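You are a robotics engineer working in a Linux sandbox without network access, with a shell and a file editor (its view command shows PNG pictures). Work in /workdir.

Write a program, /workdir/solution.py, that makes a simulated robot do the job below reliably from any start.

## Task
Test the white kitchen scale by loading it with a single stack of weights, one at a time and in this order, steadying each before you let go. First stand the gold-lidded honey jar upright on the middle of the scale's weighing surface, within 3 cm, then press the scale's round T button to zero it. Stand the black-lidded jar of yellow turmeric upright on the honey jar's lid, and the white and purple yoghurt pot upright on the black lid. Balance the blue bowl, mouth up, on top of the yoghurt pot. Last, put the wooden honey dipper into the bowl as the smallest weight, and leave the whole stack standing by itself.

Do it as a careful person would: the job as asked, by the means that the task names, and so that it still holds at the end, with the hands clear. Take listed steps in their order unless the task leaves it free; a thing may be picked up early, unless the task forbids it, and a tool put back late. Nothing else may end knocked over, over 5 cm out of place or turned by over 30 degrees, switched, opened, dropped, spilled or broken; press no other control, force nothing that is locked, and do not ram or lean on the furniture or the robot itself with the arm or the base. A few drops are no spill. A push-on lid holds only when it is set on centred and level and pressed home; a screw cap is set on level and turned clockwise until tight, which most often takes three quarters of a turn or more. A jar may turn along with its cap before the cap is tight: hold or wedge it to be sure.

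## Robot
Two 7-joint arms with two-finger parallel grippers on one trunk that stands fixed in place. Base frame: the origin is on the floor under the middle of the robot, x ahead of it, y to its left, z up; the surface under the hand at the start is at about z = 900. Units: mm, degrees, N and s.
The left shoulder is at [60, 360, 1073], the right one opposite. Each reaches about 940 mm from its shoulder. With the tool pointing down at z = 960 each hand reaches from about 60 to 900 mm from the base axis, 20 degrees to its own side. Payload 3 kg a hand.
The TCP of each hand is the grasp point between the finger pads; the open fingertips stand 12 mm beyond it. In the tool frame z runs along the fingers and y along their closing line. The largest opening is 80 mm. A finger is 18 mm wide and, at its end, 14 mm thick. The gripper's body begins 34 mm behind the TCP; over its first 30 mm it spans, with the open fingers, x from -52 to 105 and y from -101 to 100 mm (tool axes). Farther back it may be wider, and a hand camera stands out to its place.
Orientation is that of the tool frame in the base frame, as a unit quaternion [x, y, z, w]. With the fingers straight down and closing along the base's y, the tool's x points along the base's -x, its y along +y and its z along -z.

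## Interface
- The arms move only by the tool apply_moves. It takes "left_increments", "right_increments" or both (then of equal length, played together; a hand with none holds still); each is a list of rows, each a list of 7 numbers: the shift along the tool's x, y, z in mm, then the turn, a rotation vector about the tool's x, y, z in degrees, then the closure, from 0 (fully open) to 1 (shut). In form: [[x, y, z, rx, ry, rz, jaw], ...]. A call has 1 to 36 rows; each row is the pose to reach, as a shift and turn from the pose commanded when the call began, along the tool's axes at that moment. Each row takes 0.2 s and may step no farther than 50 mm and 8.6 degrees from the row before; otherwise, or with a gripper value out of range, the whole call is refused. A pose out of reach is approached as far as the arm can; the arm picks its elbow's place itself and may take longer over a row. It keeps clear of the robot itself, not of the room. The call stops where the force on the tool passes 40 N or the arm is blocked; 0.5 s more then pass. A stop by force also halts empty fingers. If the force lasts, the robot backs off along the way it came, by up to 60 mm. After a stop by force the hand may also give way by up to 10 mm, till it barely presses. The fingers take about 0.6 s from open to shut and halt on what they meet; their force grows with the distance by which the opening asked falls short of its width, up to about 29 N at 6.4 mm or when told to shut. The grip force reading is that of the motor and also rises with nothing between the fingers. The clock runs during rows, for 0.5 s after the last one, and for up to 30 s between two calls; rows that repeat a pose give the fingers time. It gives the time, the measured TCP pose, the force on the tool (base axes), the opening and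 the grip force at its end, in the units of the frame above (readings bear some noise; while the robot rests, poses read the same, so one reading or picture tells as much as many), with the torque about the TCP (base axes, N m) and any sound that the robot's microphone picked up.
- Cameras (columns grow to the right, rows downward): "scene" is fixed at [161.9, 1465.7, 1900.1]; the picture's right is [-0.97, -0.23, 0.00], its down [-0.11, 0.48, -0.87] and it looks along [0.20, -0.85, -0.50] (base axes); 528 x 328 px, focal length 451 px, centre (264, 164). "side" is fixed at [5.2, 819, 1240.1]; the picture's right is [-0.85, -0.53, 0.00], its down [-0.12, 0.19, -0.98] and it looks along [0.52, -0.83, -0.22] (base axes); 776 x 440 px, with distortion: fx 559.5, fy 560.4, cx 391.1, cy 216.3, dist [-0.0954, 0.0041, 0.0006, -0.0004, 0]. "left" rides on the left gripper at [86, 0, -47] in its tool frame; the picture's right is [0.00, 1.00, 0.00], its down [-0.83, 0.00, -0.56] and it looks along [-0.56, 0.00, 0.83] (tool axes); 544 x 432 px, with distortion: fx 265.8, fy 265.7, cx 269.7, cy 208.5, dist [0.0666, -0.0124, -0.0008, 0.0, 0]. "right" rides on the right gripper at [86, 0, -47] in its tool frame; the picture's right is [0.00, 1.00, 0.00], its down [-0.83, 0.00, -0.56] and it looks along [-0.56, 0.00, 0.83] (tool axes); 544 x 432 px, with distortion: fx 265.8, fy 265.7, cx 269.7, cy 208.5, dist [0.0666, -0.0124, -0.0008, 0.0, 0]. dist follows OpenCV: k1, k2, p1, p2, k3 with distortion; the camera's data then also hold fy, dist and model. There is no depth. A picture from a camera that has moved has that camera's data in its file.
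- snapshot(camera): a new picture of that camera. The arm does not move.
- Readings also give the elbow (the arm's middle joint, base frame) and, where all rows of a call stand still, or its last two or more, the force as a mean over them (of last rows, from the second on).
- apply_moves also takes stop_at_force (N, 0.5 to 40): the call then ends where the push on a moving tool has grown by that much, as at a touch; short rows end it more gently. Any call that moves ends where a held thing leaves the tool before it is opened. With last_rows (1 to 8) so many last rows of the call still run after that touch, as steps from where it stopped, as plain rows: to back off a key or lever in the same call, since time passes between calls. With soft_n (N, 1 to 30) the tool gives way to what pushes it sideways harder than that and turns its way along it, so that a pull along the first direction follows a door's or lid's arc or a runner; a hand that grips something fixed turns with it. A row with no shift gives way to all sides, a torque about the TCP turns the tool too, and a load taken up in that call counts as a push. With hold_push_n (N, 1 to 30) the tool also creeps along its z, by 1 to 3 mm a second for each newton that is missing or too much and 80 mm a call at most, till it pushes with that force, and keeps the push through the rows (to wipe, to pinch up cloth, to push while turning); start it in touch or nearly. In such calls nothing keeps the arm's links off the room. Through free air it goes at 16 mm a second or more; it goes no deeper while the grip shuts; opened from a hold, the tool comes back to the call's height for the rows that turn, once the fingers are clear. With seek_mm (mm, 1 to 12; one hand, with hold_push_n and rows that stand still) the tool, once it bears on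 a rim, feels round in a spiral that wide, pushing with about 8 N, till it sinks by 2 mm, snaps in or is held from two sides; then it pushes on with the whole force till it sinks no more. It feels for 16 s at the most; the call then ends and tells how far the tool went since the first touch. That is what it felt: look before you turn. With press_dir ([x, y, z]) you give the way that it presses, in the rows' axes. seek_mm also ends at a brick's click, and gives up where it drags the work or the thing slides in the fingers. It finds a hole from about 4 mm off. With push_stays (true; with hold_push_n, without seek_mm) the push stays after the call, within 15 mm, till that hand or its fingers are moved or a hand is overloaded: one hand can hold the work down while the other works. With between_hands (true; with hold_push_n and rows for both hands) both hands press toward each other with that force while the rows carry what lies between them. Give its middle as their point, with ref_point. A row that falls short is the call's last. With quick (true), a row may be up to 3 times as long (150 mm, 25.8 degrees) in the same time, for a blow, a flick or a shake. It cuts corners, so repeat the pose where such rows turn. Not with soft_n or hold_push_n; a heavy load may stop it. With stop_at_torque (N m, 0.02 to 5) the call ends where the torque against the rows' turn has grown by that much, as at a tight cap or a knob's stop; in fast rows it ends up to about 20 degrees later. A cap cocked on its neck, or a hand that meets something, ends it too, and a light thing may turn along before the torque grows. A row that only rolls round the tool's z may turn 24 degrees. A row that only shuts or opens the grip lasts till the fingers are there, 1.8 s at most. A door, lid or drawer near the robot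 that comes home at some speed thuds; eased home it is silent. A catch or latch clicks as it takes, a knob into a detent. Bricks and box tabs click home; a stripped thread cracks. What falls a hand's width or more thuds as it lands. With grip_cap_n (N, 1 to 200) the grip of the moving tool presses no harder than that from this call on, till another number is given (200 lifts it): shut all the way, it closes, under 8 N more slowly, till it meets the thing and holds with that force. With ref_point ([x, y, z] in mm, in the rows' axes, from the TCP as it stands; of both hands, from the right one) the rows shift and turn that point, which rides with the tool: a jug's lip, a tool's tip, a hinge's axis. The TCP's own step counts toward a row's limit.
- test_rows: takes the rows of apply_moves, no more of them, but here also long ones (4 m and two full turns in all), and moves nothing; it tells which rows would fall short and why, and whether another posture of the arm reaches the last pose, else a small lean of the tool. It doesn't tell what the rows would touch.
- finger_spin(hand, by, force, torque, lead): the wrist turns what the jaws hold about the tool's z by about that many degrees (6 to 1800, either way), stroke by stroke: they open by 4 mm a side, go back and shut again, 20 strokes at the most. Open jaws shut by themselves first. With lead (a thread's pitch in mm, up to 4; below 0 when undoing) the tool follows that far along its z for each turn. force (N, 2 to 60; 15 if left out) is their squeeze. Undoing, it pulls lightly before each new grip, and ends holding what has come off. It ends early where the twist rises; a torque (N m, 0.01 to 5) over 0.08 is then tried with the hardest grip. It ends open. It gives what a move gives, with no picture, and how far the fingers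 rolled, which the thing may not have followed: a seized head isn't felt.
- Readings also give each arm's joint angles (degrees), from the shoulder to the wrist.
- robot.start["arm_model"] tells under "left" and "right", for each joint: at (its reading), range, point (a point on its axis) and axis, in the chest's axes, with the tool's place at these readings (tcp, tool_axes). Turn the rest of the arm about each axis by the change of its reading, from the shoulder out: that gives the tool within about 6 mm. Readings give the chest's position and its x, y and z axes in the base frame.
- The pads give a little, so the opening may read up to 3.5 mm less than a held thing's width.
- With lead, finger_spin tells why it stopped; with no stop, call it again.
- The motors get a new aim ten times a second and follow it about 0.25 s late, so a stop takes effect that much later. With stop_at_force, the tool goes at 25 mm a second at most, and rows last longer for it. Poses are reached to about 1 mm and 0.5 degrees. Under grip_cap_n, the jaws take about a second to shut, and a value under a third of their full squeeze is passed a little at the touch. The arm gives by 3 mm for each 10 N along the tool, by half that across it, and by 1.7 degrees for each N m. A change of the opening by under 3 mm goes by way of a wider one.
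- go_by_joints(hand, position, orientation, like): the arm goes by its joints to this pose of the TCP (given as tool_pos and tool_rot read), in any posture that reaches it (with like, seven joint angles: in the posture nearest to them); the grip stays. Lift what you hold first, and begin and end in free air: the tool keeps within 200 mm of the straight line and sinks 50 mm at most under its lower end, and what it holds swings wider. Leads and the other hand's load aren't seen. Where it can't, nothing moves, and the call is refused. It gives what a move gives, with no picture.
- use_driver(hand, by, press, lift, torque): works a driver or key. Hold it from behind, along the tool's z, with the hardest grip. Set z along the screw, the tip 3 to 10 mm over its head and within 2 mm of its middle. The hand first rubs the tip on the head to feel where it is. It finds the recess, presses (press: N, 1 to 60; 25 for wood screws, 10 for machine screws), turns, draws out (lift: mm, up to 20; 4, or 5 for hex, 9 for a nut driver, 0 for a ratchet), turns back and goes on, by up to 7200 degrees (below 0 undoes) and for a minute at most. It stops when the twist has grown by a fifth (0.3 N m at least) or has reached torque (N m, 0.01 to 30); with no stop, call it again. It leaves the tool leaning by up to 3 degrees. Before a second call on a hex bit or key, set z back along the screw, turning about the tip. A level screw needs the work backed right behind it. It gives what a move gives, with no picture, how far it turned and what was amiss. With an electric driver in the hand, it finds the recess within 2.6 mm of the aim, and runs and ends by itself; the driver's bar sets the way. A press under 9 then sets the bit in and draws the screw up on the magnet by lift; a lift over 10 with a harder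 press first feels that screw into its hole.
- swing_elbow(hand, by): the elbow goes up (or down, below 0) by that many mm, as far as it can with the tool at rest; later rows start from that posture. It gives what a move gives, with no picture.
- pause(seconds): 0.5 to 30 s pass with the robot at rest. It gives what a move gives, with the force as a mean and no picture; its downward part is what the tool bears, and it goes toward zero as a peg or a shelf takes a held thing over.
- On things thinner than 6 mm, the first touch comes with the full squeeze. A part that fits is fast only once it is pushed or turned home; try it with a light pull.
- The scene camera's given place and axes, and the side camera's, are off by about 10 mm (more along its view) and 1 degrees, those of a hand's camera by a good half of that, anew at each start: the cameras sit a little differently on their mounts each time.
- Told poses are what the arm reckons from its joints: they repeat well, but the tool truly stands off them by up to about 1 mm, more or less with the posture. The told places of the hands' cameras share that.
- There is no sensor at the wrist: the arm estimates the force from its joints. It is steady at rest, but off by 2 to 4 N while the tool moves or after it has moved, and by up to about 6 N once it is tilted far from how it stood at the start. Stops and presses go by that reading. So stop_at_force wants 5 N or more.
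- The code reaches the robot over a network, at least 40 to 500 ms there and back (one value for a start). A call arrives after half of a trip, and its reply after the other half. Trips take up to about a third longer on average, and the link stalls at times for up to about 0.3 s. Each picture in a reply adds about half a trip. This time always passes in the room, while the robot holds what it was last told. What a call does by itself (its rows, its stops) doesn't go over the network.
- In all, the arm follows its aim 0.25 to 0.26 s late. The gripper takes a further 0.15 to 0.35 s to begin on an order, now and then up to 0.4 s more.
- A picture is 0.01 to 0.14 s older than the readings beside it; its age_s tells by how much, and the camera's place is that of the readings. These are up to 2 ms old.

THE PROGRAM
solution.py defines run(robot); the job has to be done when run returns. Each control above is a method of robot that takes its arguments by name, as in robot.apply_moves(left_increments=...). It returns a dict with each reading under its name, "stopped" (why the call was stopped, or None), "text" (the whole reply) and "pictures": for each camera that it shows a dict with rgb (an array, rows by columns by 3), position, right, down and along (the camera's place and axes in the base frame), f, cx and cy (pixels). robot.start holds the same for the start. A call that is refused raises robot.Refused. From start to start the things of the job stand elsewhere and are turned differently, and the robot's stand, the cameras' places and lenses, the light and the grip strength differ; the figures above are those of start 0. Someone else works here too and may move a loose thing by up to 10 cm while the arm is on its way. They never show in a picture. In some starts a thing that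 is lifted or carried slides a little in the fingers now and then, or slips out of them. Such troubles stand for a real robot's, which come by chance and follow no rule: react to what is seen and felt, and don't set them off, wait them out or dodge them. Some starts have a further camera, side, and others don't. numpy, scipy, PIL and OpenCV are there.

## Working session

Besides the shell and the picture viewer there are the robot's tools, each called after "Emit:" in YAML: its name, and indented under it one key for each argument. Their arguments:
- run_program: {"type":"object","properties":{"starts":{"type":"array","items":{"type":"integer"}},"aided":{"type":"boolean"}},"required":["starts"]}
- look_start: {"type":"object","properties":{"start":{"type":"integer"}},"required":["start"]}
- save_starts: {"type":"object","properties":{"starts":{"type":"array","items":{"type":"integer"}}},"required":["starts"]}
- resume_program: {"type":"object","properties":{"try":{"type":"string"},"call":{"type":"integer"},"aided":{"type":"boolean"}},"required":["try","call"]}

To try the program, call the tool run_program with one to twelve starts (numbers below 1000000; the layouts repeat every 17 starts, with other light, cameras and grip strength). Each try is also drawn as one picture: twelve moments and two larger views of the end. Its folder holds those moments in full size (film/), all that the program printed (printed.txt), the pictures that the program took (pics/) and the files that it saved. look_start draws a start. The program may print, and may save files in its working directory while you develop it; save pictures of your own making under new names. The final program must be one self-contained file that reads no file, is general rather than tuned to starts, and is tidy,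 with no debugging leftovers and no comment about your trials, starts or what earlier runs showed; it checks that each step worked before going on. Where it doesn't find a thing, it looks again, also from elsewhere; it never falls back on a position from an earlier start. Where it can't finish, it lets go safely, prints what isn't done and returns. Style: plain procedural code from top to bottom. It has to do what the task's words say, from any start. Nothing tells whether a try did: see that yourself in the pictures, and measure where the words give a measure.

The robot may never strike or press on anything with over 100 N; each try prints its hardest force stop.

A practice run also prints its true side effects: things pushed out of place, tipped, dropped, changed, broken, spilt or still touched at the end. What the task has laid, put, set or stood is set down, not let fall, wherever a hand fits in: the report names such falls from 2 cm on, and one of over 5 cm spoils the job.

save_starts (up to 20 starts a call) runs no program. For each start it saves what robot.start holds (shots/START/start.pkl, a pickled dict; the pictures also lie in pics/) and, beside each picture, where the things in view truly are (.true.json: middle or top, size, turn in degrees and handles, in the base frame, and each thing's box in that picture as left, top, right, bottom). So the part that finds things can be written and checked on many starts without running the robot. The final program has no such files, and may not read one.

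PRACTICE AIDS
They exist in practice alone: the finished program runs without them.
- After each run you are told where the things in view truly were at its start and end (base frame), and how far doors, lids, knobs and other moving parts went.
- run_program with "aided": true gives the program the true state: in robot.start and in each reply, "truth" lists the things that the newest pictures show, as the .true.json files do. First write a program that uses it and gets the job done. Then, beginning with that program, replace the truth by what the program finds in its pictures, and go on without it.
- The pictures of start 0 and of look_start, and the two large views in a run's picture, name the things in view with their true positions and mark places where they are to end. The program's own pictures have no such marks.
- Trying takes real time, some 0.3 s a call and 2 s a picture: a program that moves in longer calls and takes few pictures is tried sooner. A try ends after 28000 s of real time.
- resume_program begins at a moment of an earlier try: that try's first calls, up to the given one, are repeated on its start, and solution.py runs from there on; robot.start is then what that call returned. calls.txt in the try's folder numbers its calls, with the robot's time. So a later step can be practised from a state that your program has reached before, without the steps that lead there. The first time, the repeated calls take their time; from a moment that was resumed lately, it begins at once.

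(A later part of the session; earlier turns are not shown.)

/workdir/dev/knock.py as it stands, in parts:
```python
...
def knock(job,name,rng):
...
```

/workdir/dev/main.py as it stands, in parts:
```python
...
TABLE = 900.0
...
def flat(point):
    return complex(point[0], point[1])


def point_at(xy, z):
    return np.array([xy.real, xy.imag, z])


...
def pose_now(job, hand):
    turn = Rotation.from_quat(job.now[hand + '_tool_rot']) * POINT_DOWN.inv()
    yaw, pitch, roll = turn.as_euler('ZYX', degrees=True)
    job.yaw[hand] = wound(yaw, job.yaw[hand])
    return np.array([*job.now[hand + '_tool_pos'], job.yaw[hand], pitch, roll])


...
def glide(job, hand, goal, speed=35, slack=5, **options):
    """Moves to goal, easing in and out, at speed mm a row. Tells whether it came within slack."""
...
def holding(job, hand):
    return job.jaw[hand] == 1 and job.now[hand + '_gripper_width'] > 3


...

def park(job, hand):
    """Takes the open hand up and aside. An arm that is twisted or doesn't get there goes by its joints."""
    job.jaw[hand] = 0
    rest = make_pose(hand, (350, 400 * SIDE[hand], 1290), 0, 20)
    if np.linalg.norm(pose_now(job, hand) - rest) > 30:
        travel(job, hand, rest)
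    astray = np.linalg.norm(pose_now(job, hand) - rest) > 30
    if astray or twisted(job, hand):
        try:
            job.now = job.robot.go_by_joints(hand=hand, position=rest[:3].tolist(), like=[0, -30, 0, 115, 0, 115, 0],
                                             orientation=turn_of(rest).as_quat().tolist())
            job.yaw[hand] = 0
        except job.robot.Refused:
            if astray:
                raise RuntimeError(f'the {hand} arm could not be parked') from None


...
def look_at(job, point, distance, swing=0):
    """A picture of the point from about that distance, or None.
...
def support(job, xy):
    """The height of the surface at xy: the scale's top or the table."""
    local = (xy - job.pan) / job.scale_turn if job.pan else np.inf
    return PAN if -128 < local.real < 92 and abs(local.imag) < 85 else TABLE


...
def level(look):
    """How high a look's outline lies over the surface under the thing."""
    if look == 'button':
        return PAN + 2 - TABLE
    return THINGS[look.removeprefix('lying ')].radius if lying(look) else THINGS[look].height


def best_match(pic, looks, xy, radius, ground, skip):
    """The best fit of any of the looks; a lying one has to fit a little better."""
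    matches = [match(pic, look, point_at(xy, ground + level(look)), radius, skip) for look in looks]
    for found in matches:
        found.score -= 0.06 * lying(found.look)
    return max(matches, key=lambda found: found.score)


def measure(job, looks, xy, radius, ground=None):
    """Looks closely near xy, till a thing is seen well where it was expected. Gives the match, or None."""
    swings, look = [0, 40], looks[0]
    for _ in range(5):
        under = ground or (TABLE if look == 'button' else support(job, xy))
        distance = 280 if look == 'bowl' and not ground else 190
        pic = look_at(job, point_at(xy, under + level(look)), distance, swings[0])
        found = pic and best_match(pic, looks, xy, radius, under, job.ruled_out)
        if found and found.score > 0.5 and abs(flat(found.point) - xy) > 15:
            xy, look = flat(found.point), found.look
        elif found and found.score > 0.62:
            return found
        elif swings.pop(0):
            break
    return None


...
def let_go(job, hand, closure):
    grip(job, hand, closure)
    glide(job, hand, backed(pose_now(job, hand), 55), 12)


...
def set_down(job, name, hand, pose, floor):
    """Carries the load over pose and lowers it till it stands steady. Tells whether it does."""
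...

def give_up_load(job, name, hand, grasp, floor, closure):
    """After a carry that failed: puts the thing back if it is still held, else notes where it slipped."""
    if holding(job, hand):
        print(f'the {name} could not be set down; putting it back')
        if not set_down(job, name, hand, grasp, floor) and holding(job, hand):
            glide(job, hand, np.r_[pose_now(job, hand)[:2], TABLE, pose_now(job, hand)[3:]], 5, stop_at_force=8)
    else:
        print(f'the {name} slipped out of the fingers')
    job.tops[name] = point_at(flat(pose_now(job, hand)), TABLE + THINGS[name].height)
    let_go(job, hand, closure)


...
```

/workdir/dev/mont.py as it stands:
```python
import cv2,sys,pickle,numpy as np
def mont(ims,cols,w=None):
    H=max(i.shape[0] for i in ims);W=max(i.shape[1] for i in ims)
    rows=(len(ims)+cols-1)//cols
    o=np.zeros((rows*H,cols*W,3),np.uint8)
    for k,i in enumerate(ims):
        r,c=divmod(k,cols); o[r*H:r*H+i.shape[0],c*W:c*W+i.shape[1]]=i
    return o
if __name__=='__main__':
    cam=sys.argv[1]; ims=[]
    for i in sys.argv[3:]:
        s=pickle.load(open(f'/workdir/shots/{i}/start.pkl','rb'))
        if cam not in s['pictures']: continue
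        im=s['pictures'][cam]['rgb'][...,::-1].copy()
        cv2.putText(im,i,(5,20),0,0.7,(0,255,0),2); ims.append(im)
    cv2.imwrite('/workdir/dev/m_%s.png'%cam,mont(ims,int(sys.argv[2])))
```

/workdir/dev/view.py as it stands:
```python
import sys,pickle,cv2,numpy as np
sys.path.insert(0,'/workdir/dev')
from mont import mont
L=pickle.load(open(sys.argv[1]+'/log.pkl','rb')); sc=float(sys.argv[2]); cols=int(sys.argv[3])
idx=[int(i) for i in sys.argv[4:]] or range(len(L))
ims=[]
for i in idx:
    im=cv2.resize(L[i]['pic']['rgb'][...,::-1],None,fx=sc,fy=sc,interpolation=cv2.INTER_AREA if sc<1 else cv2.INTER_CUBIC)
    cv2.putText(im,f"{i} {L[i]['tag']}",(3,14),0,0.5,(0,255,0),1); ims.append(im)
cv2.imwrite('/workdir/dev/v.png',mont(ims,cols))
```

View /workdir/dev/v.png

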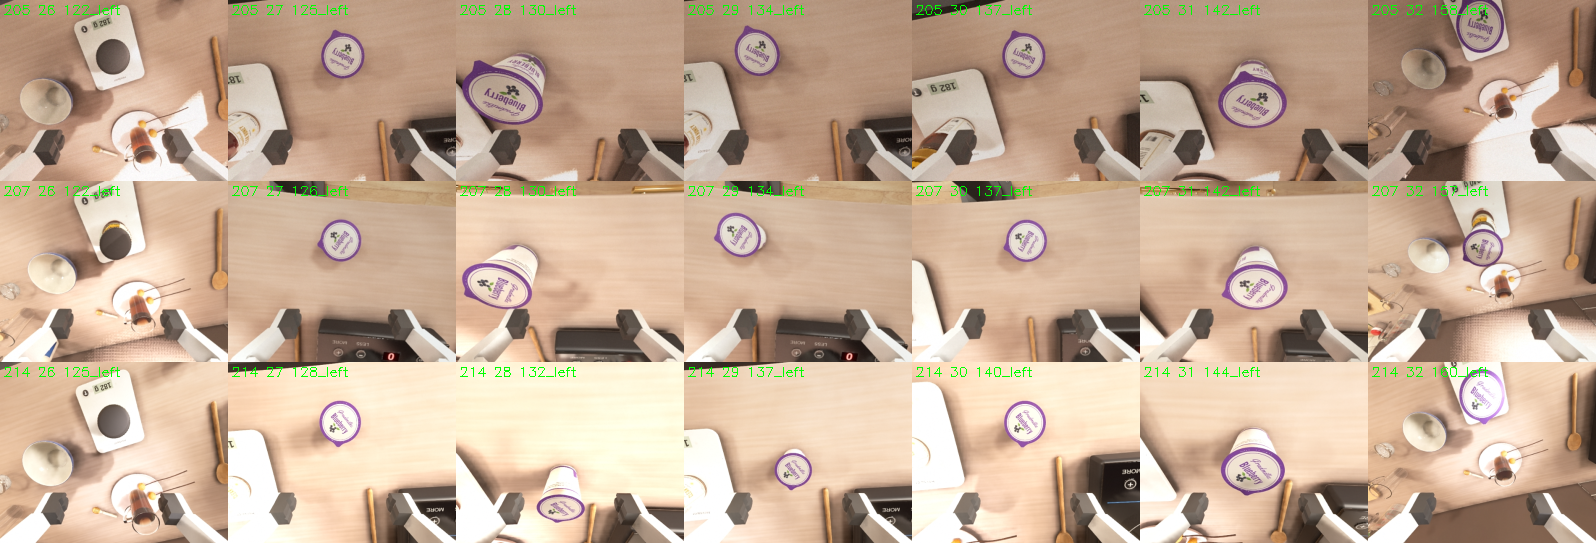

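```bash
cd /workdir; cat dev/wrap.py; grep -n "slipped" -A75 runs/022_start120/out.txt | grep -v "apply_moves\|test_rows" | cut -c1-170 | head -80
```

```text
import sys,pickle,time,importlib,traceback
sys.path.insert(0,'/workdir/dev')
import numpy as np
import main
np.set_printoptions(precision=1,suppress=True,linewidth=200)
class Spy:
    def __init__(s,robot):
        s.robot=robot; s.start=robot.start; s.Refused=robot.Refused; s.n=0; s.log=[]; s.r=robot.start; s.T={}; s.bad=0
    def __getattr__(s,name):
        def f(**kw):
            r=getattr(s.robot,name)(**kw); s.n+=1
            fr=[x.name for x in traceback.extract_stack()[:-1] if x.filename.endswith('main.py')]; w='/'.join(fr[2:][-4:])
            if name=='snapshot':
                c=kw['camera']; s.log.append(dict(tag=w,cam=c,n=s.n,pic=r['pictures'][c],truth=r.get('truth'),r={k:v for k,v in s.r.items() if k not in('pictures','truth','text','arm_model')}))
                print(f'[{s.n}] snap #{len(s.log)-1} {c} {w} at',np.array(s.r[c+'_tool_pos']))
            elif name=='test_rows':
                s.bad=0 if 'every row is in' in r['text'] else s.bad+1
                if s.bad in (1,10,24): print(f'[{s.n}] test x{s.bad} {w}:',r['text'][28:130].replace('\n',' '))
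            else:
                s.r=r; h='left' if 'left_increments' in kw else 'right'
                if r['stopped'] or r.get('heard') or 'grip' in fr[-1] or name=='go_by_joints': print(f'[{s.n}] {w} {h}',np.array(r[h+'_tool_pos']),'w',r[h+'_gripper_width'],'F',r[h+'_wrist_force'],('touch' if 'changed by as much' in (r['stopped'] or '') else r['stopped'] or '')[:130],r.get('heard') or '')
            return r
        return f
KEY={'button':'kitchen scale tare button','honey jar':'lid','turmeric jar':'black jar lid','yoghurt pot':'yoghurt pot','bowl':'cereal bowl','dipper':'honey dipper'}
def run(robot,body=None):
    spy=Spy(robot); sys.stdout=open('out.txt','w',buffering=1)
    m0,g0=main.match,main.glide
    def match(pic,look,centre,radius,*a):
        f=m0(pic,look,centre,radius,*a); k=KEY.get(look.replace('lying ','').replace(' in bowl',''))
        t=[t for t in spy.log[-1]['truth'] or [] if t['name']==k and t.get('size',[99])[0]>50]; e=''
        if t:
            c=np.array(t[0]['centre'][:2],float)
            if 'dipper' in look: c+=38*np.array([np.cos(np.radians(t[0]['yaw'])),np.sin(np.radians(t[0]['yaw']))])
            e=f"err {f.point[:2]-c}"+(f" tilt {t[0]['tilt']}" if t[0].get('tilt',0)>9 else '')
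        if radius<370 or 'survey' not in spy.log[-1]['tag']: print(f'      {look} {f.score:.2f}',f.point,'%.0f'%f.heading if f.heading else '',e)
        return f
    def glide(job,hand,goal,*a,**k):
        ok=g0(job,hand,goal,*a,**k)
        if not ok and not job.now['stopped']: print(f'[{spy.n}] SHORT',hand,goal,'->',main.pose_now(job,hand))
        return ok
    main.match,main.glide=match,glide
    try: (body or main.run)(spy)
    except Exception: traceback.print_exc(file=sys.stdout); raise
    finally: pickle.dump(spy.log,open('log.pkl','wb')); print('clock',spy.r['clock'],'cpu',time.process_time())
65:the turmeric jar slipped out of the fingers
66-[94] stack_on/give_up_load/let_go/grip left [ 618.5  196.2 1121.7] w 79.7 F [-3.0, -0.5, -1.2]  
67-[98] snap #27 left count_stack/measure/look_at/snap at [ 552.8   28.  1223.1]
68-      turmeric jar 0.19 [ 496.3   39.4 1106.5]  err [-134.7  -38.6] tilt 90
69-[101] snap #28 left count_stack/measure/look_at/snap at [ 524.4   62.5 1230.2]
70-      turmeric jar 0.23 [ 538.5   49.9 1106.5]  err [-92.5 -28.1] tilt 90
71-[104] snap #29 left count_stack/measure/look_at/snap at [ 549.9   28.4 1134.1]
72-      honey jar 0.95 [ 490.4   51.1 1017. ]  err [1.4 2.1]
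73-[107] snap #30 left search/measure/look_at/snap at [ 683.3  187.4 1105.8]
74-      turmeric jar 0.32 [736.6 189.4 989.5]  err [105.6 111.4] tilt 90
75-      lying turmeric jar 0.63 [631.3  67.7 932. ] -84 err [  0.3 -10.3] tilt 90
76-[111] snap #31 left search/measure/look_at/snap at [ 708.1   49.1 1063.9]
77-      turmeric jar 0.51 [629.3  90.7 989.5]  err [-1.7 12.7] tilt 90
78-      lying turmeric jar 0.47 [633.7  70.4 932. ] -82 err [ 2.7 -7.6] tilt 90
79-[115] snap #32 left search/measure/look_at/snap at [ 705.5   73.9 1121.4]
80-      turmeric jar 0.59 [627.2  95.8 989.5]  err [-3.8 17.8] tilt 90
81-      lying turmeric jar 0.73 [631.6  73.6 932. ] -84 err [ 0.6 -4.4] tilt 90
82-[119] snap #33 left search/measure/look_at/snap at [ 707.9   55.1 1063. ]
83-      turmeric jar 0.51 [631.   91.8 989.5]  err [-0.  13.8] tilt 90
84-      lying turmeric jar 0.54 [632.3  70.4 932. ] -84 err [ 1.3 -7.6] tilt 90
85-[123] snap #34 left search/measure/look_at/snap at [ 708.2   74.9 1121. ]
86-      turmeric jar 0.58 [629.1  95.9 989.5]  err [-1.9 17.9] tilt 90
87-      lying turmeric jar 0.72 [631.8  72.8 932. ] -84 err [ 0.8 -5.2] tilt 90
88-[126] snap #35 left locate/search/look_at/snap at [ 681.4  187.2 1156.2]
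89-      turmeric jar 0.48 [707.6  -5.3 989.5]  err [ 76.6 -83.3] tilt 90
90-      lying turmeric jar 0.63 [631.6  71.3 932. ] -84 err [ 0.6 -6.7] tilt 90
91-[129] snap #36 left search/measure/look_at/snap at [ 707.8   53.2 1121. ]
92-      turmeric jar 0.57 [626.8  91.8 989.5]  err [-4.2 13.8] tilt 90
93-      lying turmeric jar 0.65 [633.4  69.8 932. ] -82 err [ 2.4 -8.2] tilt 90
94-[132] snap #37 left search/measure/look_at/snap at [ 665.2   88.1 1114. ]
95-      turmeric jar 0.39 [626.4  64.7 989.5]  err [ -4.6 -13.3] tilt 90
96-      lying turmeric jar 0.63 [632.1  80.9 932. ] -83 err [1.1 2.9] tilt 90
97-      turmeric jar 0.48 [707.6  -5.3 989.5]  err [ 76.6 -83.3] tilt 90
98-      lying turmeric jar 0.34 [656.2  82.6 932. ] -49 err [25.2  4.6] tilt 90
99-[136] snap #38 right search/measure/look_at/snap at [ 716.5   -3.8 1115.9]
100-      turmeric jar 0.44 [757.7  -2.3 989.5]  err [126.7 -80.3] tilt 90
101-      lying turmeric jar 0.15 [742.7  55.4 932. ] -139 err [111.7 -22.6] tilt 90
102-[139] snap #39 right search/measure/look_at/snap at [ 715.7   -8.9 1116.5]
103-      turmeric jar 0.49 [746.9 -17.6 989.5]  err [115.9 -95.6] tilt 90
104-      lying turmeric jar 0.21 [742.   60.4 932. ] -139 err [111.  -17.6] tilt 90
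105-[143] snap #40 left locate/search/look_at/snap at [ 668.3  278.9 1248.5]
106-      turmeric jar 0.47 [807.6  30.9 989.5]  err [176.6 -47.1] tilt 90
107-      lying turmeric jar 0.64 [632.6  67.9 932. ] -82 err [  1.6 -10.1] tilt 90
108-[146] snap #41 left search/measure/look_at/snap at [ 669.2   60.2 1113.3]
109-      turmeric jar 0.52 [617.1  92.8 989.5]  err [-13.9  14.8] tilt 90
110-      lying turmeric jar 0.75 [632.   78.8 932. ] -83 err [1.  0.8] tilt 90
111-the turmeric jar lies on its side; standing it up
112-[151] add_to_stack/stand_up/take/grip left [632.7  78.7 932.2] w 53.6 F [1.2, 1.6, -2.3]  
113-[159] add_to_stack/stand_up/touch_down/glide left [627.5 116.  982.2] w 53.6 F [-0.8, 0.3, -4.7] touch 
114-[160] add_to_stack/stand_up/let_go/grip left [627.5 116.  982.2] w 79.6 F [-1.1, 0.2, -4.3]  
115-[164] measure/look_at/choose/park right [ 349.2 -399.1 1291. ] w 79.2 F [2.3, 2.4, -1.2]  
116-[167] snap #42 left search/measure/look_at/snap at [ 704.8   99.7 1121.1]
117-      turmeric jar 0.81 [628.8 116.4 989.5]  err [0.8 1.4]
118-      lying turmeric jar 0.00 [627.6 116.3 932. ] -0 err [-0.4  1.3]
119-[171] snap #43 left stack_on/take/still_there/snap at [ 628.   116.5 1029.8]
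120-      turmeric jar 0.57 [621.  118.1 989.5]  err [-7.   3.1]
121-no grip on the turmeric jar; looking again
122-[175] snap #44 left search/measure/look_at/snap at [ 706.2  100.5 1120.3]
123-      turmeric jar 0.81 [628.8 116.3 989.5]  err [0.8 1.3]
124-      lying turmeric jar 0.00 [628.8 116.4 932. ] -0 err [0.8 1.4]
125-[179] snap #45 left stack_on/take/still_there/snap at [ 628.6  117.1 1028.7]
126-      turmeric jar 0.97 [628.5 116.8 989.5]  err [0.5 1.8]
127-[181] add_to_stack/stack_on/take/grip left [628.8 115.7 980.6] w 52.5 F [-1.7, 2.6, -1.4]  
128-[185] stack_on/set_down/touch_down/glide left [ 490.6   51.3 1097.8] w 52.5 F [-1.1, 0.9, -2.8] touch 
129-[188] add_to_stack/stack_on/let_go/grip left [ 490.6   51.4 1097.8] w 79.6 F [-0.8, 0.5, -1.5]  
130-[192] snap #46 left count_stack/measure/look_at/snap at [ 552.2   31.3 1223.2]
131-      turmeric jar 0.92 [ 491.4   52.1 1106.5]  err [1.4 1.1]
132-the turmeric jar stands 1.4 mm off centre
133-[195] snap #47 left search/measure/look_at/snap at [ 437.   267.1 1085.1]
134-      yoghurt pot 0.97 [371.7 286.2 967.5]  err [2.7 0.2]
135-      lying yoghurt pot 0.44 [349.8 261.7 934. ] -107 err [-19.2 -24.3]
136-[199] snap #48 left stack_on/take/still_there/snap at [ 370.9  286.5 1007.9]
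137-      yoghurt pot 0.00 [367.7 289.  967.5]  err [-24.3 -79. ]
138-no grip on the yoghurt pot; looking again
139-[203] snap #49 left search/measure/look_at/snap at [ 436.5  277.8 1082.9]
140-      yoghurt pot 0.97 [393.3 370.6 967.5]  err [1.3 2.6]
```

```bash
cd /workdir; python3 dev/view.py runs/022_start120 0.7 4 30 31 32 33 36 37 41 43; ls runs | tr '\n' ' '; cat dev/knock.py; cat dev/off.py
```

```text
002_start0 003_start0 004_start0 005_start0 005_start15 006_start1 006_start10 006_start11 006_start12 006_start2 006_start3 006_start4 006_start5 006_start6 006_start7 006_start8 006_start9 007_start11 008_start11 009_start2 012_start100 012_start113 012_start116 012_start118 012_start120 012_start123 012_start130 012_start139 013_start100 013_start120 014_start100 014_start120 015_start118 015_start120 015_start123 015_start7 016_start118 016_start120 016_start123 017_start104 017_start120 017_start130 017_start139 018_start120 019_start120 020_start120 021_start120 022_start100 022_start118 022_start120 022_start123 022_start13 022_start7 023_start204 023_start205 023_start206 023_start207 023_start208 023_start209 024_start210 024_start211 024_start212 024_start213 024_start214 024_start215 024_start216 024_start217 024_start218 024_start219 024_start220 import sys; sys.path.insert(0,'/workdir/dev')
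import numpy as np, main as m, wrap
TN={'honey jar':'honey jar','turmeric jar':'turmeric jar','yoghurt pot':'yoghurt pot'}
def truth(job,name):
    for l in job.robot.log[::-1]:
        for t in l['truth'] or []:
            if t['name']==name: return t
def knock(job,name,rng):
    found=m.locate(job,name); th=m.THINGS[name]
    def plans(hand):
        for a in rng.uniform(0,360,60):
            d=m.towards(a); p=m.flat(found.point); end=p+70*d
            if min([abs(end-m.flat(t)) -m.THINGS[n].radius for n,t in job.tops.items() if n!=name]+[abs(end-job.pan)-110,abs(end-job.button)-50])<50: continue
            if end.real<270 or end.imag>440 or end.imag<-400 or (end.real>400 and end.imag>job.pan.imag+250): continue
            g=m.make_pose(hand,found.point-(0,0,10),a); L=th.height-10
            arc=[np.r_[m.point_at(p+d*0.6*L*np.sin(t),903+L*np.cos(t)+th.radius*np.sin(t)),g[3],np.degrees(t),0] for t in np.radians([20,40,66])]
            yield rng.uniform(0,30),[g+50*m.UP,g]+arc
    plan=m.choose(job,plans,found.point,besides=[name])
    if plan is None: print('no knock plan',name); return
    hand,(h,g,*arc)=plan
    m.travel(job,hand,h); m.glide(job,hand,g,20); m.grip(job,hand,1)
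    for p in arc: m.glide(job,hand,p,20)
    m.grip(job,hand,0); job.robot.pause(seconds=1); m.glide(job,hand,arc[-1]+100*m.UP)
    job.robot.pause(seconds=4)
    job.tops[name]=m.point_at(m.flat(arc[-1]),970)
def views(job,name):
    m.look_at(job,m.point_at(m.flat(job.tops[name]),930),330)
    t=truth(job,name); print(name,t)
    p=np.array(t['centre'],float)
    for d,sw,off in ((190,0,0),(190,40,25j),(190,-40,-25),(280,0,90+60j),(420,0,-100j)):
        m.look_at(job,p+m.point_at(off,0),d,sw)
    print(name,truth(job,name))
def body(job):
    m.find_scale(job,m.survey(job)); print('MOUNT',{k:v.round(3).tolist() for k,v in job.mount.items()})
    import pickle; pickle.dump(job.mount,open('mount.pkl','wb'))
    rng=np.random.default_rng(int(abs(job.robot.start['left_tool_pos'][0])*10))
    for name in TN:
        knock(job,name,rng); views(job,name)
def run(robot):
    m.load_scale=body
    wrap.run(robot)
"""offline access to logged pictures with main's perception"""
import sys,pickle,glob,os,numpy as np,cv2
sys.path.insert(0,'/workdir/dev')
from types import SimpleNamespace as NS
import main as m
from mont import mont
np.set_printoptions(precision=2,suppress=True,linewidth=200)
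def pics(run,mount=None):
    L=pickle.load(open(run+'/log.pkl','rb'))
    if mount is None: mount=pickle.load(open(run+'/mount.pkl','rb'))
    for l in L:
        job=NS(robot=NS(snapshot=lambda camera:{'pictures':{camera:l['pic']}}),mount=mount,now=l['r'],yaw={'left':0,'right':0})
        l['p']=m.snap(job,l['cam'])
    return L
def T(l,name):
    for t in l['truth'] or []:
        if t['name']==name and t.get('size',[99])[0]>50: return t
def rect(pic,centre,half,step,heading=0):
    s=np.arange(-half,half+step,step); z=(s[None,:]+1j*s[:,None])*m.towards(heading)+m.flat(centre)
    P=np.stack([z.real,z.imag,np.full(z.shape,centre[2])],-1)
    return cv2.remap(np.ascontiguousarray(pic['rgb'][...,::-1]),m.to_pixels(pic,P).astype(np.float32),None,cv2.INTER_CUBIC)
def lying(l,name):
    t=T(l,name)
    if not t or t['tilt']<70: return None
    c=np.array(t['centre'],float)
    if name=='yoghurt pot': return c,None
    d=T(l,{'honey jar':'lid','turmeric jar':'black jar lid'}[name])
    if not d: return None
    d=np.array(d['centre'],float)
    return d,np.angle(m.flat(d-c),deg=True)
```

View /workdir/dev/v.png

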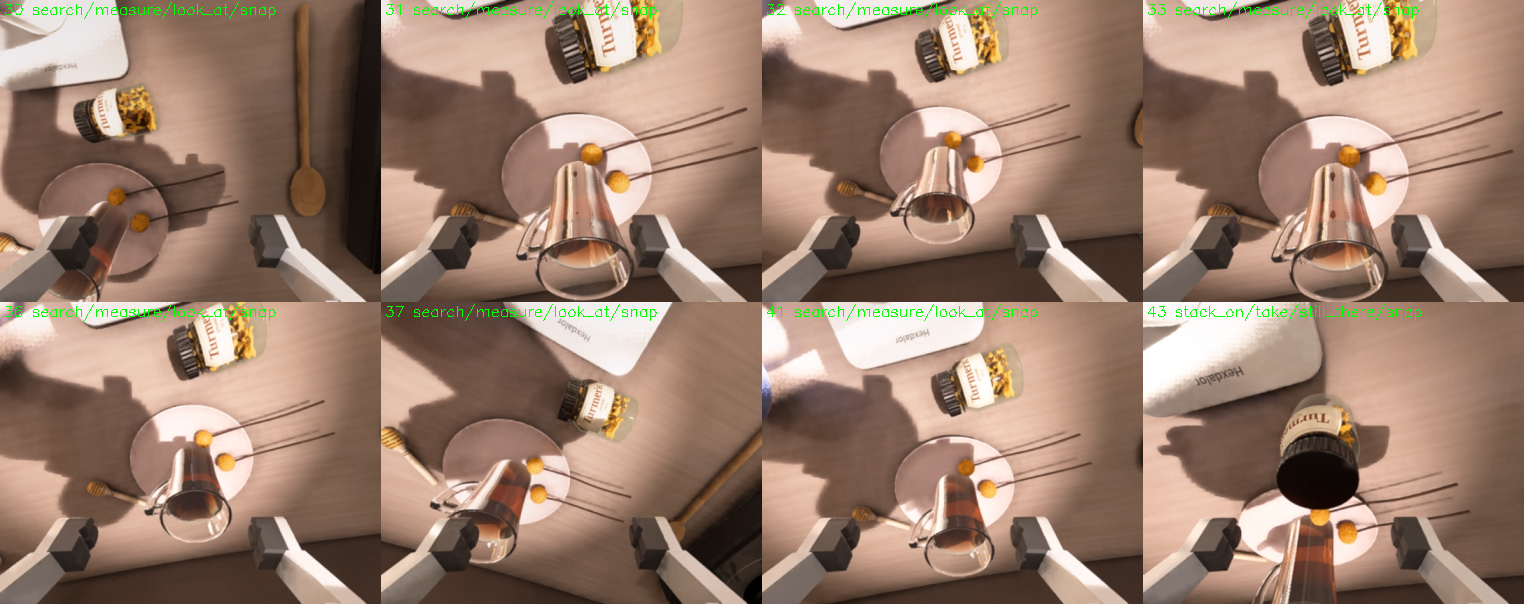

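```bash
cd /workdir; cp dev/main.py dev/main_v1.py; python3 - <<'E'
s=open('dev/main.py').read()
old=s[s.index("    swings, look = [0, 40], looks[0]"):s.index("        elif found and found.score > 0.62:")]
new='''    swings = [0, 40]
    distance = 280 if looks == ['bowl'] and not ground else 190
    for _ in range(5):
        under = ground or (TABLE if looks == ['button'] else support(job, xy))
        pic = look_at(job, point_at(xy, under + level(looks[0])), distance, swings[0])
        found = pic and best_match(pic, looks, xy, radius, under, job.ruled_out)
        if found and found.score > 0.5 and abs(flat(found.point) - xy) > 15:
            xy = flat(found.point)
'''
s=s.replace(old,new)
old='''        if not set_down(job, name, hand, grasp, floor) and holding(job, hand):
            glide(job, hand, np.r_[pose_now(job, hand)[:2], TABLE, pose_now(job, hand)[3:]], 5, stop_at_force=8)
'''
new='''        if not set_down(job, name, hand, grasp, floor) and holding(job, hand):
            lower_load(job, hand)
'''
assert old in s; s=s.replace(old,new)
old='''def give_up_load('''
new='''def lower_load(job, hand):
    """Takes the hand straight down till what it holds rests on something."""
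    pose = pose_now(job, hand)
    glide(job, hand, np.r_[pose[:2], TABLE, pose[3:]], 5, stop_at_force=8)


def give_up_load('''
s=s.replace(old,new,1)
old='''        try:
            park(job, hand)
        except (RuntimeError, robot.Refused) as trouble:'''
new='''        try:
            if holding(job, hand):
                lower_load(job, hand)
                let_go(job, hand, 0)
            park(job, hand)
        except (RuntimeError, robot.Refused) as trouble:'''
assert old in s; s=s.replace(old,new)
open('dev/main.py','w').write(s)
E
diff dev/main_v1.py dev/main.py; cat dev/cont.py; cat dev/sum.py; cat dev/show.sh
```

```text
490c490,491
<     swings, look = [0, 40], looks[0]
---
>     swings = [0, 40]
>     distance = 280 if looks == ['bowl'] and not ground else 190
492,494c493,494
<         under = ground or (TABLE if look == 'button' else support(job, xy))
<         distance = 280 if look == 'bowl' and not ground else 190
<         pic = look_at(job, point_at(xy, under + level(look)), distance, swings[0])
---
>         under = ground or (TABLE if looks == ['button'] else support(job, xy))
>         pic = look_at(job, point_at(xy, under + level(looks[0])), distance, swings[0])
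497c497
<             xy, look = flat(found.point), found.look
---
>             xy = flat(found.point)
673a674,679
> def lower_load(job, hand):
>     """Takes the hand straight down till what it holds rests on something."""
>     pose = pose_now(job, hand)
>     glide(job, hand, np.r_[pose[:2], TABLE, pose[3:]], 5, stop_at_force=8)
> 
> 
679c685
<             glide(job, hand, np.r_[pose_now(job, hand)[:2], TABLE, pose_now(job, hand)[3:]], 5, stop_at_force=8)
---
>             lower_load(job, hand)
942a949,951
>             if holding(job, hand):
>                 lower_load(job, hand)
>                 let_go(job, hand, 0)
"""continue from a moment at which `count` things already stand"""
import sys,pickle; sys.path.insert(0,'/workdir/dev')
import numpy as np, main as m, wrap
def make(count,pan,mount=None,tops={},spare=(),stack=None):
    def find_scale(job,hint):
        if mount: job.mount=pickle.load(open(mount,'rb'))
        job.pan=pan; job.button=pan-m.BUTTON_TO_PAN; job.scale_turn=1+0j; z=m.PAN
        for n in m.STACK[:count]:
            z+=m.THINGS[n].height; job.tops[n]=m.point_at(stack or pan,z)
        for n,xy in tops.items(): job.tops[n]=m.point_at(xy,m.TABLE+m.THINGS[n].height)
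        job.spare=list(spare); job.count=count
    m.survey=lambda job:None; m.find_scale=find_scale
    return wrap.run
"""one line per run: how the end state measures up (reads the wrapper's log)"""
import sys,re,glob
for r in sorted(sum([glob.glob(a) for a in sys.argv[1:]],[])):
    t=open(r+'/out.txt').read().splitlines()
    odd=[x[:150] for x in t if re.search('SHORT|no grip|slipped|could not|not finished|lies on|Traceback|thud|out of reach|come down|stopped|/park ',x)]
    off=re.findall(r'stands ([\d.]+) mm','\n'.join(t))
    sc={}
    for i,x in enumerate(t):
        k=re.match(r'      ([a-z ]+) ([\d.]+) \[.*err \[ *([-\d.]+) +([-\d.]+)',x)
        if k and abs(float(k[3]))+abs(float(k[4]))<14 and not k[1].startswith('lying'): sc.setdefault(k[1][:3]+k[1][6:9],[]).append(float(k[2]))
    print(r[5:],t[-2][:4],t[-1][:12],'off',' '.join(off),'| min',' '.join(f'{k}{min(v):.2f}' for k,v in sc.items()),'| snaps',sum('] snap' in x for x in t))
    for x in odd[:10]: print('     ',x)
#!/bin/bash
# brief log of a run
grep -v "calibrate\|  button\|survey\|see_scale\|  scale " $1/out.txt | sed 's/add_to_stack\///; s/measure\/look_at\/snap at/m/; s/look_at\/snap at/l/' | cut -c1-190
```

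```bash
cd /workdir; cat > dev/knock2.py <<'E'
import sys; sys.path.insert(0,'/workdir/dev')
import numpy as np, main as m, wrap, knock
def run(robot):
    f0=m.find_scale
    def find_scale(job,hint):
        f0(job,hint)
        rng=np.random.default_rng(int(abs(job.robot.start['left_tool_pos'][0])*10))
        for name in knock.TN: knock.knock(job,name,rng)
        print('KNOCKED')
    m.find_scale=find_scale
    wrap.run(robot)
E
printf "import sys; sys.path.insert(0,'/workdir/dev')\nfrom knock2 import run\n" > solution.py
```

```text
(no output)
```

Emit:
run_program:
  starts: [140,141,142,143,144,145]
  aided: true

```text
start 140: the program ran to its end; ended at 526 s after 304 calls; force stops 0; side effects: none; picture: runs/025_start140/film.png
truly, at the start (base frame, mm): honey jar middle [358.0, -303.0, 948.0], turned 46.0 degrees; kitchen scale pan top [438.0, 50.0, 918.0], turned -90.0 degrees; kitchen scale tare button middle [334.0, -5.0, 919.0], slid to -0.0 (shut 0.0, open 2.0); turmeric jar middle [422.0, 375.0, 943.0], turned 151.0 degrees; lid middle [358.0, -303.0, 992.0], turned 46.0 degrees; yoghurt pot middle [301.0, 230.0, 934.0], turned 116.0 degrees; black jar lid middle [422.0, 375.0, 982.0], turned 151.0 degrees; cereal bowl middle [500.0, -183.0, 934.0], turned -90.0 degrees; honey dipper middle [777.0, -98.0, 908.0], turned -132.0 degrees; glass mug middle [740.0, 38.0, 969.0], turned -90.0 degrees; glass mug middle [648.0, -450.0, 961.0], turned -125.0 degrees; white plate middle [740.0, 48.0, 910.0], turned -90.0 degrees; dried flower middle [694.0, 154.0, 921.0], turned -90.0 degrees; tea strainer middle [515.0, -450.0, 924.0], turned 82.0 degrees; lid middle [870.0, -440.0, 1085.0], turned -100.0 degrees; kitchen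 scale middle [420.0, 50.0, 909.0], turned -90.0 degrees
truly, at the end (base frame, mm): honey jar middle [438.0, 49.0, 966.0], turned 81.0 degrees; kitchen scale pan top [438.0, 50.0, 918.0], turned -90.0 degrees; kitchen scale tare button middle [334.0, -5.0, 919.0], slid to -0.0 (shut 0.0, open 2.0); turmeric jar middle [439.0, 49.0, 1060.0], turned 154.0 degrees; lid middle [438.0, 49.0, 1010.0], turned 81.0 degrees; yoghurt pot middle [438.0, 49.0, 1141.0], turned 115.0 degrees; black jar lid middle [439.0, 49.0, 1099.0], turned 154.0 degrees; cereal bowl middle [434.0, 50.0, 1208.0], turned -89.0 degrees; honey dipper middle [436.0, 51.0, 1204.0], turned -132.0 degrees; cooktop plus key middle [528.0, 476.0, 958.0], slid to -0.0 (shut 0.0, open 2.0); tea strainer middle [515.0, -450.0, 924.0], turned 82.0 degrees; teaspoon middle [300.0, -600.0, 907.0], turned -90.0 degrees
truly, parts that move: kitchen scale tare button slides from 0 (shut) to 2 (open) mm: -0 at the start, -0 to 1.5 on the way, -0 at the end; cooktop plus key slides from 0 (shut) to 2 (open) mm: -0 at the start, -0 to -0 on the way, -0 at the end; cooktop minus key slides from 0 (shut) to 2 (open) mm: -0 at the start, -0 to -0 on the way, -0 at the end; top drawer unit drawer slides from 0 (shut) to 475 (open) mm: 0 at the start, 0 to 0 on the way, 0 at the end; cooktop power key slides from 0 (shut) to 2 (open) mm: -0 at the start, -0 to -0 on the way, -0 at the end; second drawer unit drawer slides from 0 (shut) to 475 (open) mm: 0 at the start, 0 to 0 on the way, 0 at the end

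start 141: the program ran to its end; ended at 261 s after 151 calls; force stops 0; side effects: spare honey tipped; yoghurt tipped; picture: runs/025_start141/film.png
truly, at the start (base frame, mm): honey jar middle [410.0, -222.0, 948.0], turned -114.0 degrees; kitchen scale pan top [538.0, 0.0, 918.0], turned -90.0 degrees; kitchen scale tare button middle [434.0, -55.0, 919.0], slid to -0.0 (shut 0.0, open 2.0); turmeric jar middle [471.0, 378.0, 943.0], turned 134.0 degrees; lid middle [410.0, -222.0, 992.0], turned -114.0 degrees; yoghurt pot middle [329.0, 402.0, 934.0], turned 9.0 degrees; black jar lid middle [471.0, 378.0, 982.0], turned 134.0 degrees; cereal bowl middle [600.0, -233.0, 934.0], turned -90.0 degrees; honey dipper middle [877.0, -148.0, 908.0], turned -132.0 degrees; kitchen scale middle [520.0, 0.0, 909.0], turned -90.0 degrees; cooktop plus key middle [628.0, 426.0, 958.0], slid to -0.0 (shut 0.0, open 2.0); cooktop minus key middle [628.0, 477.0, 958.0], slid to -0.0 (shut 0.0, open 2.0); wooden spoon middle [730.0, 315.0, 908.0], turned 2.0 degrees
truly, at the end (base frame, mm): honey jar middle [410.0, -198.0, 935.0], turned -175.0 degrees; kitchen scale pan top [538.0, 0.0, 918.0], turned -90.0 degrees; kitchen scale tare button middle [434.0, -55.0, 919.0], slid to -0.0 (shut 0.0, open 2.0); turmeric jar middle [471.0, 378.0, 943.0], turned 134.0 degrees; lid middle [406.0, -153.0, 935.0], turned -175.0 degrees; yoghurt pot middle [336.0, 383.0, 930.0], turned 0.0 degrees; black jar lid middle [471.0, 378.0, 982.0], turned 134.0 degrees; cereal bowl middle [600.0, -233.0, 934.0], turned -90.0 degrees; honey dipper middle [877.0, -148.0, 908.0], turned -132.0 degrees; cooktop plus key middle [628.0, 426.0, 958.0], slid to -0.0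 (shut 0.0, open 2.0); cooktop minus key middle [628.0, 477.0, 958.0], slid to -0.0 (shut 0.0, open 2.0)
truly, parts that move: kitchen scale tare button slides from 0 (shut) to 2 (open) mm: -0 at the start, -0 to -0 on the way, -0 at the end; cooktop plus key slides from 0 (shut) to 2 (open) mm: -0 at the start, -0 to -0 on the way, -0 at the end; cooktop minus key slides from 0 (shut) to 2 (open) mm: -0 at the start, -0 to -0 on the way, -0 at the end; top drawer unit drawer slides from 0 (shut) to 475 (open) mm: 0 at the start, 0 to 0 on the way, 0 at the end; second drawer unit drawer slides from 0 (shut) to 475 (open) mm: 0 at the start, 0 to 0 on the way, 0 at the end; cooktop power key slides from 0 (shut) to 2 (open) mm: -0 at the start, -0 to -0 on the way, -0 at the end; pan cupboard drawer slides from 0 (shut) to 475 (open) mm: 0 at the start, 0 to 0 on the way, 0 at the end

start 142: the program ran to its end; ended at 515 s after 294 calls; force stops 0; side effects: none; picture: runs/025_start142/film.png
truly, at the start (base frame, mm): honey jar middle [283.0, -137.0, 948.0], turned -85.0 degrees; kitchen scale pan top [438.0, 0.0, 918.0], turned -90.0 degrees; kitchen scale tare button middle [334.0, -55.0, 919.0], slid to -0.0 (shut 0.0, open 2.0); turmeric jar middle [369.0, 322.0, 943.0], turned 141.0 degrees; lid middle [283.0, -137.0, 992.0], turned -85.0 degrees; yoghurt pot middle [348.0, 194.0, 934.0], turned 40.0 degrees; black jar lid middle [369.0, 322.0, 982.0], turned 141.0 degrees; cereal bowl middle [500.0, -233.0, 934.0], turned -90.0 degrees; honey dipper middle [777.0, -148.0, 908.0], turned -132.0 degrees; cooktop plus key middle [528.0, 426.0, 958.0], slid to -0.0 (shut 0.0, open 2.0); cooktop minus key middle [528.0, 477.0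, 958.0], slid to -0.0 (shut 0.0, open 2.0); wooden spoon middle [630.0, 315.0, 908.0], turned 2.0 degrees; tea strainer middle [515.0, -500.0, 924.0], turned 82.0 degrees; kitchen scale middle [420.0, 0.0, 909.0], turned -90.0 degrees
truly, at the end (base frame, mm): honey jar middle [440.0, -1.0, 966.0], turned -84.0 degrees; kitchen scale pan top [438.0, 0.0, 918.0], turned -90.0 degrees; kitchen scale tare button middle [334.0, -55.0, 919.0], slid to -0.0 (shut 0.0, open 2.0); turmeric jar middle [439.0, 1.0, 1060.0], turned -179.0 degrees; lid middle [440.0, -1.0, 1010.0], turned -84.0 degrees; yoghurt pot middle [441.0, 1.0, 1141.0], turned 25.0 degrees; black jar lid middle [439.0, 1.0, 1099.0], turned -179.0 degrees; cereal bowl middle [439.0, 6.0, 1208.0], turned -88.0 degrees; honey dipper middle [440.0, 7.0, 1205.0], turned -135.0 degrees; cooktop plus key middle [528.0, 426.0, 958.0], slid to -0.0 (shut 0.0, open 2.0); cooktop minus key middle [528.0, 477.0, 958.0], slid to -0.0 (shut 0.0, open 2.0); tea strainer middle [515.0, -500.0, 924.0], turned 82.0 degrees
truly, parts that move: kitchen scale tare button slides from 0 (shut) to 2 (open) mm: -0 at the start, -0 to 1.5 on the way, -0 at the end; cooktop plus key slides from 0 (shut) to 2 (open) mm: -0 at the start, -0 to -0 on the way, -0 at the end; cooktop minus key slides from 0 (shut) to 2 (open) mm: -0 at the start, -0 to -0 on the way, -0 at the end; cooktop power key slides from 0 (shut) to 2 (open) mm: -0 at the start, -0 to -0 on the way, -0 at the end; top drawer unit drawer slides from 0 (shut) to 475 (open) mm: 0 at the start, 0 to 0 on the way, 0 at the end; second drawer unit drawer slides from 0 (shut) to 475 (open) mm: 0 at the start, 0 to 0 on the way, 0 at the end

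start 143: the program ran to its end; ended at 548 s after 318 calls; force stops 1, the hardest at 46 N; side effects: none; picture: runs/025_start143/film.png
truly, at the start (base frame, mm): honey jar middle [333.0, -185.0, 948.0], turned -109.0 degrees; kitchen scale pan top [488.0, 100.0, 918.0], turned -90.0 degrees; kitchen scale tare button middle [384.0, 45.0, 919.0], slid to -0.0 (shut 0.0, open 2.0); turmeric jar middle [427.0, 460.0, 943.0], turned -43.0 degrees; lid middle [333.0, -185.0, 992.0], turned -109.0 degrees; yoghurt pot middle [376.0, 250.0, 934.0], turned 84.0 degrees; black jar lid middle [427.0, 460.0, 982.0], turned -43.0 degrees; cereal bowl middle [550.0, -133.0, 934.0], turned -90.0 degrees; honey dipper middle [827.0, -48.0, 908.0], turned -132.0 degrees; kitchen scale middle [470.0, 100.0, 909.0], turned -90.0 degrees; tea strainer middle [565.0, -400.0, 924.0], turned 82.0 degrees; glass mug middle [698.0, -400.0, 961.0], turned -125.0 degrees; cooktop plus key middle [578.0, 526.0, 958.0], slid to -0.0 (shut 0.0, open 2.0); glass mug middle [790.0, 88.0, 969.0], turned -90.0 degrees
truly, at the end (base frame, mm): honey jar middle [488.0, 102.0, 966.0], turned -112.0 degrees; kitchen scale pan top [488.0, 100.0, 918.0], turned -90.0 degrees; kitchen scale tare button middle [384.0, 45.0, 919.0], slid to -0.0 (shut 0.0, open 2.0); turmeric jar middle [487.0, 100.0, 1060.0], turned -38.0 degrees; lid middle [488.0, 102.0, 1010.0], turned -112.0 degrees; yoghurt pot middle [489.0, 101.0, 1141.0], turned 83.0 degrees; black jar lid middle [487.0, 100.0, 1099.0], turned -38.0 degrees; cereal bowl middle [485.0, 105.0, 1208.0], turned -86.0 degrees; honey dipper middle [488.0, 112.0, 1205.0], turned -129.0 degrees; teaspoon middle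 [350.0, -550.0, 907.0], turned -90.0 degrees; cooktop plus key middle [578.0, 526.0, 958.0], slid to -0.0 (shut 0.0, open 2.0); tea strainer middle [565.0, -400.0, 924.0], turned 82.0 degrees; cooktop minus key middle [578.0, 577.0, 958.0], slid to -0.0 (shut 0.0, open 2.0)
truly, parts that move: kitchen scale tare button slides from 0 (shut) to 2 (open) mm: -0 at the start, -0 to 1.6 on the way, -0 at the end; cooktop plus key slides from 0 (shut) to 2 (open) mm: -0 at the start, -0 to -0 on the way, -0 at the end; cooktop minus key slides from 0 (shut) to 2 (open) mm: -0 at the start, -0 to -0 on the way, -0 at the end; top drawer unit drawer slides from 0 (shut) to 475 (open) mm: 0 at the start, 0 to 0 on the way, 0 at the end; tea cupboard drawer slides from 0 (shut) to 475 (open) mm: 0 at the start, 0 to 0 on the way, 0 at the end; second drawer unit drawer slides from 0 (shut) to 475 (open) mm: 0 at the start, 0 to 0 on the way, 0 at the end; cooktop power key slides from 0 (shut) to 2 (open) mm: -0 at the start, -0 to -0 on the way, -0 at the end; pan cupboard drawer slides from 0 (shut) to 475 (open) mm: 0 at the start, 0 to 0 on the way, 0 at the end

start 144: the program ran to its end; ended at 522 s after 315 calls; force stops 0; side effects: none; picture: runs/025_start144/film.png
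truly, at the start (base frame, mm): honey jar middle [430.0, -290.0, 948.0], turned 22.0 degrees; kitchen scale pan top [538.0, 0.0, 918.0], turned -90.0 degrees; kitchen scale tare button middle [434.0, -55.0, 919.0], slid to -0.0 (shut 0.0, open 2.0); turmeric jar middle [472.0, 311.0, 943.0], turned -69.0 degrees; lid middle [430.0, -290.0, 992.0], turned 22.0 degrees; yoghurt pot middle [376.0, 416.0, 934.0], turned -178.0 degrees; black jar lid middle [472.0, 311.0, 982.0], turned -69.0 degrees; cereal bowl middle [600.0, -233.0, 934.0], turned -90.0 degrees; honey dipper middle [877.0, -148.0, 908.0], turned -132.0 degrees; cooktop plus key middle [628.0, 426.0, 958.0], slid to -0.0 (shut 0.0, open 2.0); cooktop minus key middle [628.0, 477.0, 958.0], slid to -0.0 (shut 0.0, open 2.0); kitchen scale middle [520.0, 0.0, 909.0], turned -90.0 degrees; wooden spoon middle [730.0, 315.0, 908.0], turned 2.0 degrees; steel saucepan middle [780.0, 607.0, 1020.0], turned 106.0 degrees; glass mug middle [840.0, -12.0, 969.0], turned -90.0 degrees; cooktop power key middle [628.0, 611.0, 958.0], slid to -0.0 (shut 0.0, open 2.0)
truly, at the end (base frame, mm): honey jar middle [539.0, -1.0, 966.0], turned 24.0 degrees; kitchen scale pan top [538.0, 0.0, 918.0], turned -90.0 degrees; kitchen scale tare button middle [434.0, -55.0, 919.0], slid to -0.0 (shut 0.0, open 2.0); turmeric jar middle [539.0, -1.0, 1060.0], turned -109.0 degrees; lid middle [539.0, -1.0, 1010.0], turned 24.0 degrees; yoghurt pot middle [537.0, -1.0, 1141.0], turned 166.0 degrees; black jar lid middle [539.0, -1.0, 1099.0], turned -109.0 degrees; cereal bowl middle [536.0, 1.0, 1208.0], turned -88.0 degrees; honey dipper middle [537.0, 0.0, 1204.0], turned -144.0 degrees; cooktop plus key middle [628.0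, 426.0, 958.0], slid to -0.0 (shut 0.0, open 2.0); cooktop minus key middle [628.0, 477.0, 958.0], slid to -0.0 (shut 0.0, open 2.0)
truly, parts that move: kitchen scale tare button slides from 0 (shut) to 2 (open) mm: -0 at the start, -0 to 1.5 on the way, -0 at the end; cooktop plus key slides from 0 (shut) to 2 (open) mm: -0 at the start, -0 to -0 on the way, -0 at the end; cooktop minus key slides from 0 (shut) to 2 (open) mm: -0 at the start, -0 to -0 on the way, -0 at the end; cooktop power key slides from 0 (shut) to 2 (open) mm: -0 at the start, -0 to -0 on the way, -0 at the end; top drawer unit drawer slides from 0 (shut) to 475 (open) mm: 0 at the start, 0 to 0 on the way, 0 at the end; pan cupboard drawer slides from 0 (shut) to 475 (open) mm: 0 at the start, 0 to 0 on the way, 0 at the end; second drawer unit drawer slides from 0 (shut) to 475 (open) mm: 0 at the start, 0 to 0 on the way, 0 at the end

start 145: the program ran to its end; ended at 522 s after 295 calls; force stops 0; side effects: none; picture: runs/025_start145/film.png
truly, at the start (base frame, mm): honey jar middle [449.0, -399.0, 948.0], turned -63.0 degrees; kitchen scale pan top [538.0, 0.0, 918.0], turned -90.0 degrees; kitchen scale tare button middle [434.0, -55.0, 919.0], slid to -0.0 (shut 0.0, open 2.0); turmeric jar middle [524.0, 264.0, 943.0], turned -113.0 degrees; lid middle [449.0, -399.0, 992.0], turned -62.0 degrees; yoghurt pot middle [368.0, 388.0, 934.0], turned -104.0 degrees; black jar lid middle [524.0, 264.0, 982.0], turned -113.0 degrees; cereal bowl middle [600.0, -233.0, 934.0], turned -90.0 degrees; honey dipper middle [877.0, -148.0, 908.0], turned -132.0 degrees; cooktop plus key middle [628.0, 426.0, 958.0], slid to -0.0 (shut 0.0, open 2.0); kitchen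 scale middle [520.0, 0.0, 909.0], turned -90.0 degrees; tea strainer middle [615.0, -500.0, 924.0], turned 82.0 degrees; cooktop minus key middle [628.0, 477.0, 958.0], slid to -0.0 (shut 0.0, open 2.0); wooden spoon middle [730.0, 315.0, 908.0], turned 2.0 degrees; glass mug middle [748.0, -500.0, 961.0], turned -125.0 degrees; glass mug middle [840.0, -12.0, 969.0], turned -90.0 degrees
truly, at the end (base frame, mm): honey jar middle [539.0, -1.0, 966.0], turned -65.0 degrees; kitchen scale pan top [538.0, 0.0, 918.0], turned -90.0 degrees; kitchen scale tare button middle [434.0, -55.0, 919.0], slid to -0.0 (shut 0.0, open 2.0); turmeric jar middle [539.0, -1.0, 1060.0], turned -92.0 degrees; lid middle [539.0, -1.0, 1010.0], turned -65.0 degrees; yoghurt pot middle [537.0, -1.0, 1141.0], turned -69.0 degrees; black jar lid middle [539.0, -1.0, 1099.0], turned -92.0 degrees; cereal bowl middle [537.0, 5.0, 1208.0], turned -87.0 degrees; honey dipper middle [538.0, 5.0, 1204.0], turned -144.0 degrees; cooktop plus key middle [628.0, 426.0, 958.0], slid to -0.0 (shut 0.0, open 2.0); cooktop minus key middle [628.0, 477.0, 958.0], slid to -0.0 (shut 0.0, open 2.0)
truly, parts that move: kitchen scale tare button slides from 0 (shut) to 2 (open) mm: -0 at the start, -0 to 1.4 on the way, -0 at the end; cooktop plus key slides from 0 (shut) to 2 (open) mm: -0 at the start, -0 to -0 on the way, -0 at the end; cooktop minus key slides from 0 (shut) to 2 (open) mm: -0 at the start, -0 to -0 on the way, -0 at the end; top drawer unit drawer slides from 0 (shut) to 475 (open) mm: 0 at the start, 0 to 0 on the way, 0 at the end; tea cupboard drawer slides from 0 (shut) to 475 (open) mm: 0 at the start, 0 to 0 on the way, 0 at the end; cooktop power key slides from 0 (shut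) to 2 (open) mm: -0 at the start, -0 to -0 on the way, -0 at the end; pan cupboard drawer slides from 0 (shut) to 475 (open) mm: 0 at the start, 0 to 0 on the way, 0 at the end; second drawer unit drawer slides from 0 (shut) to 475 (open) mm: 0 at the start, 0 to 0 on the way, 0 at the end
```

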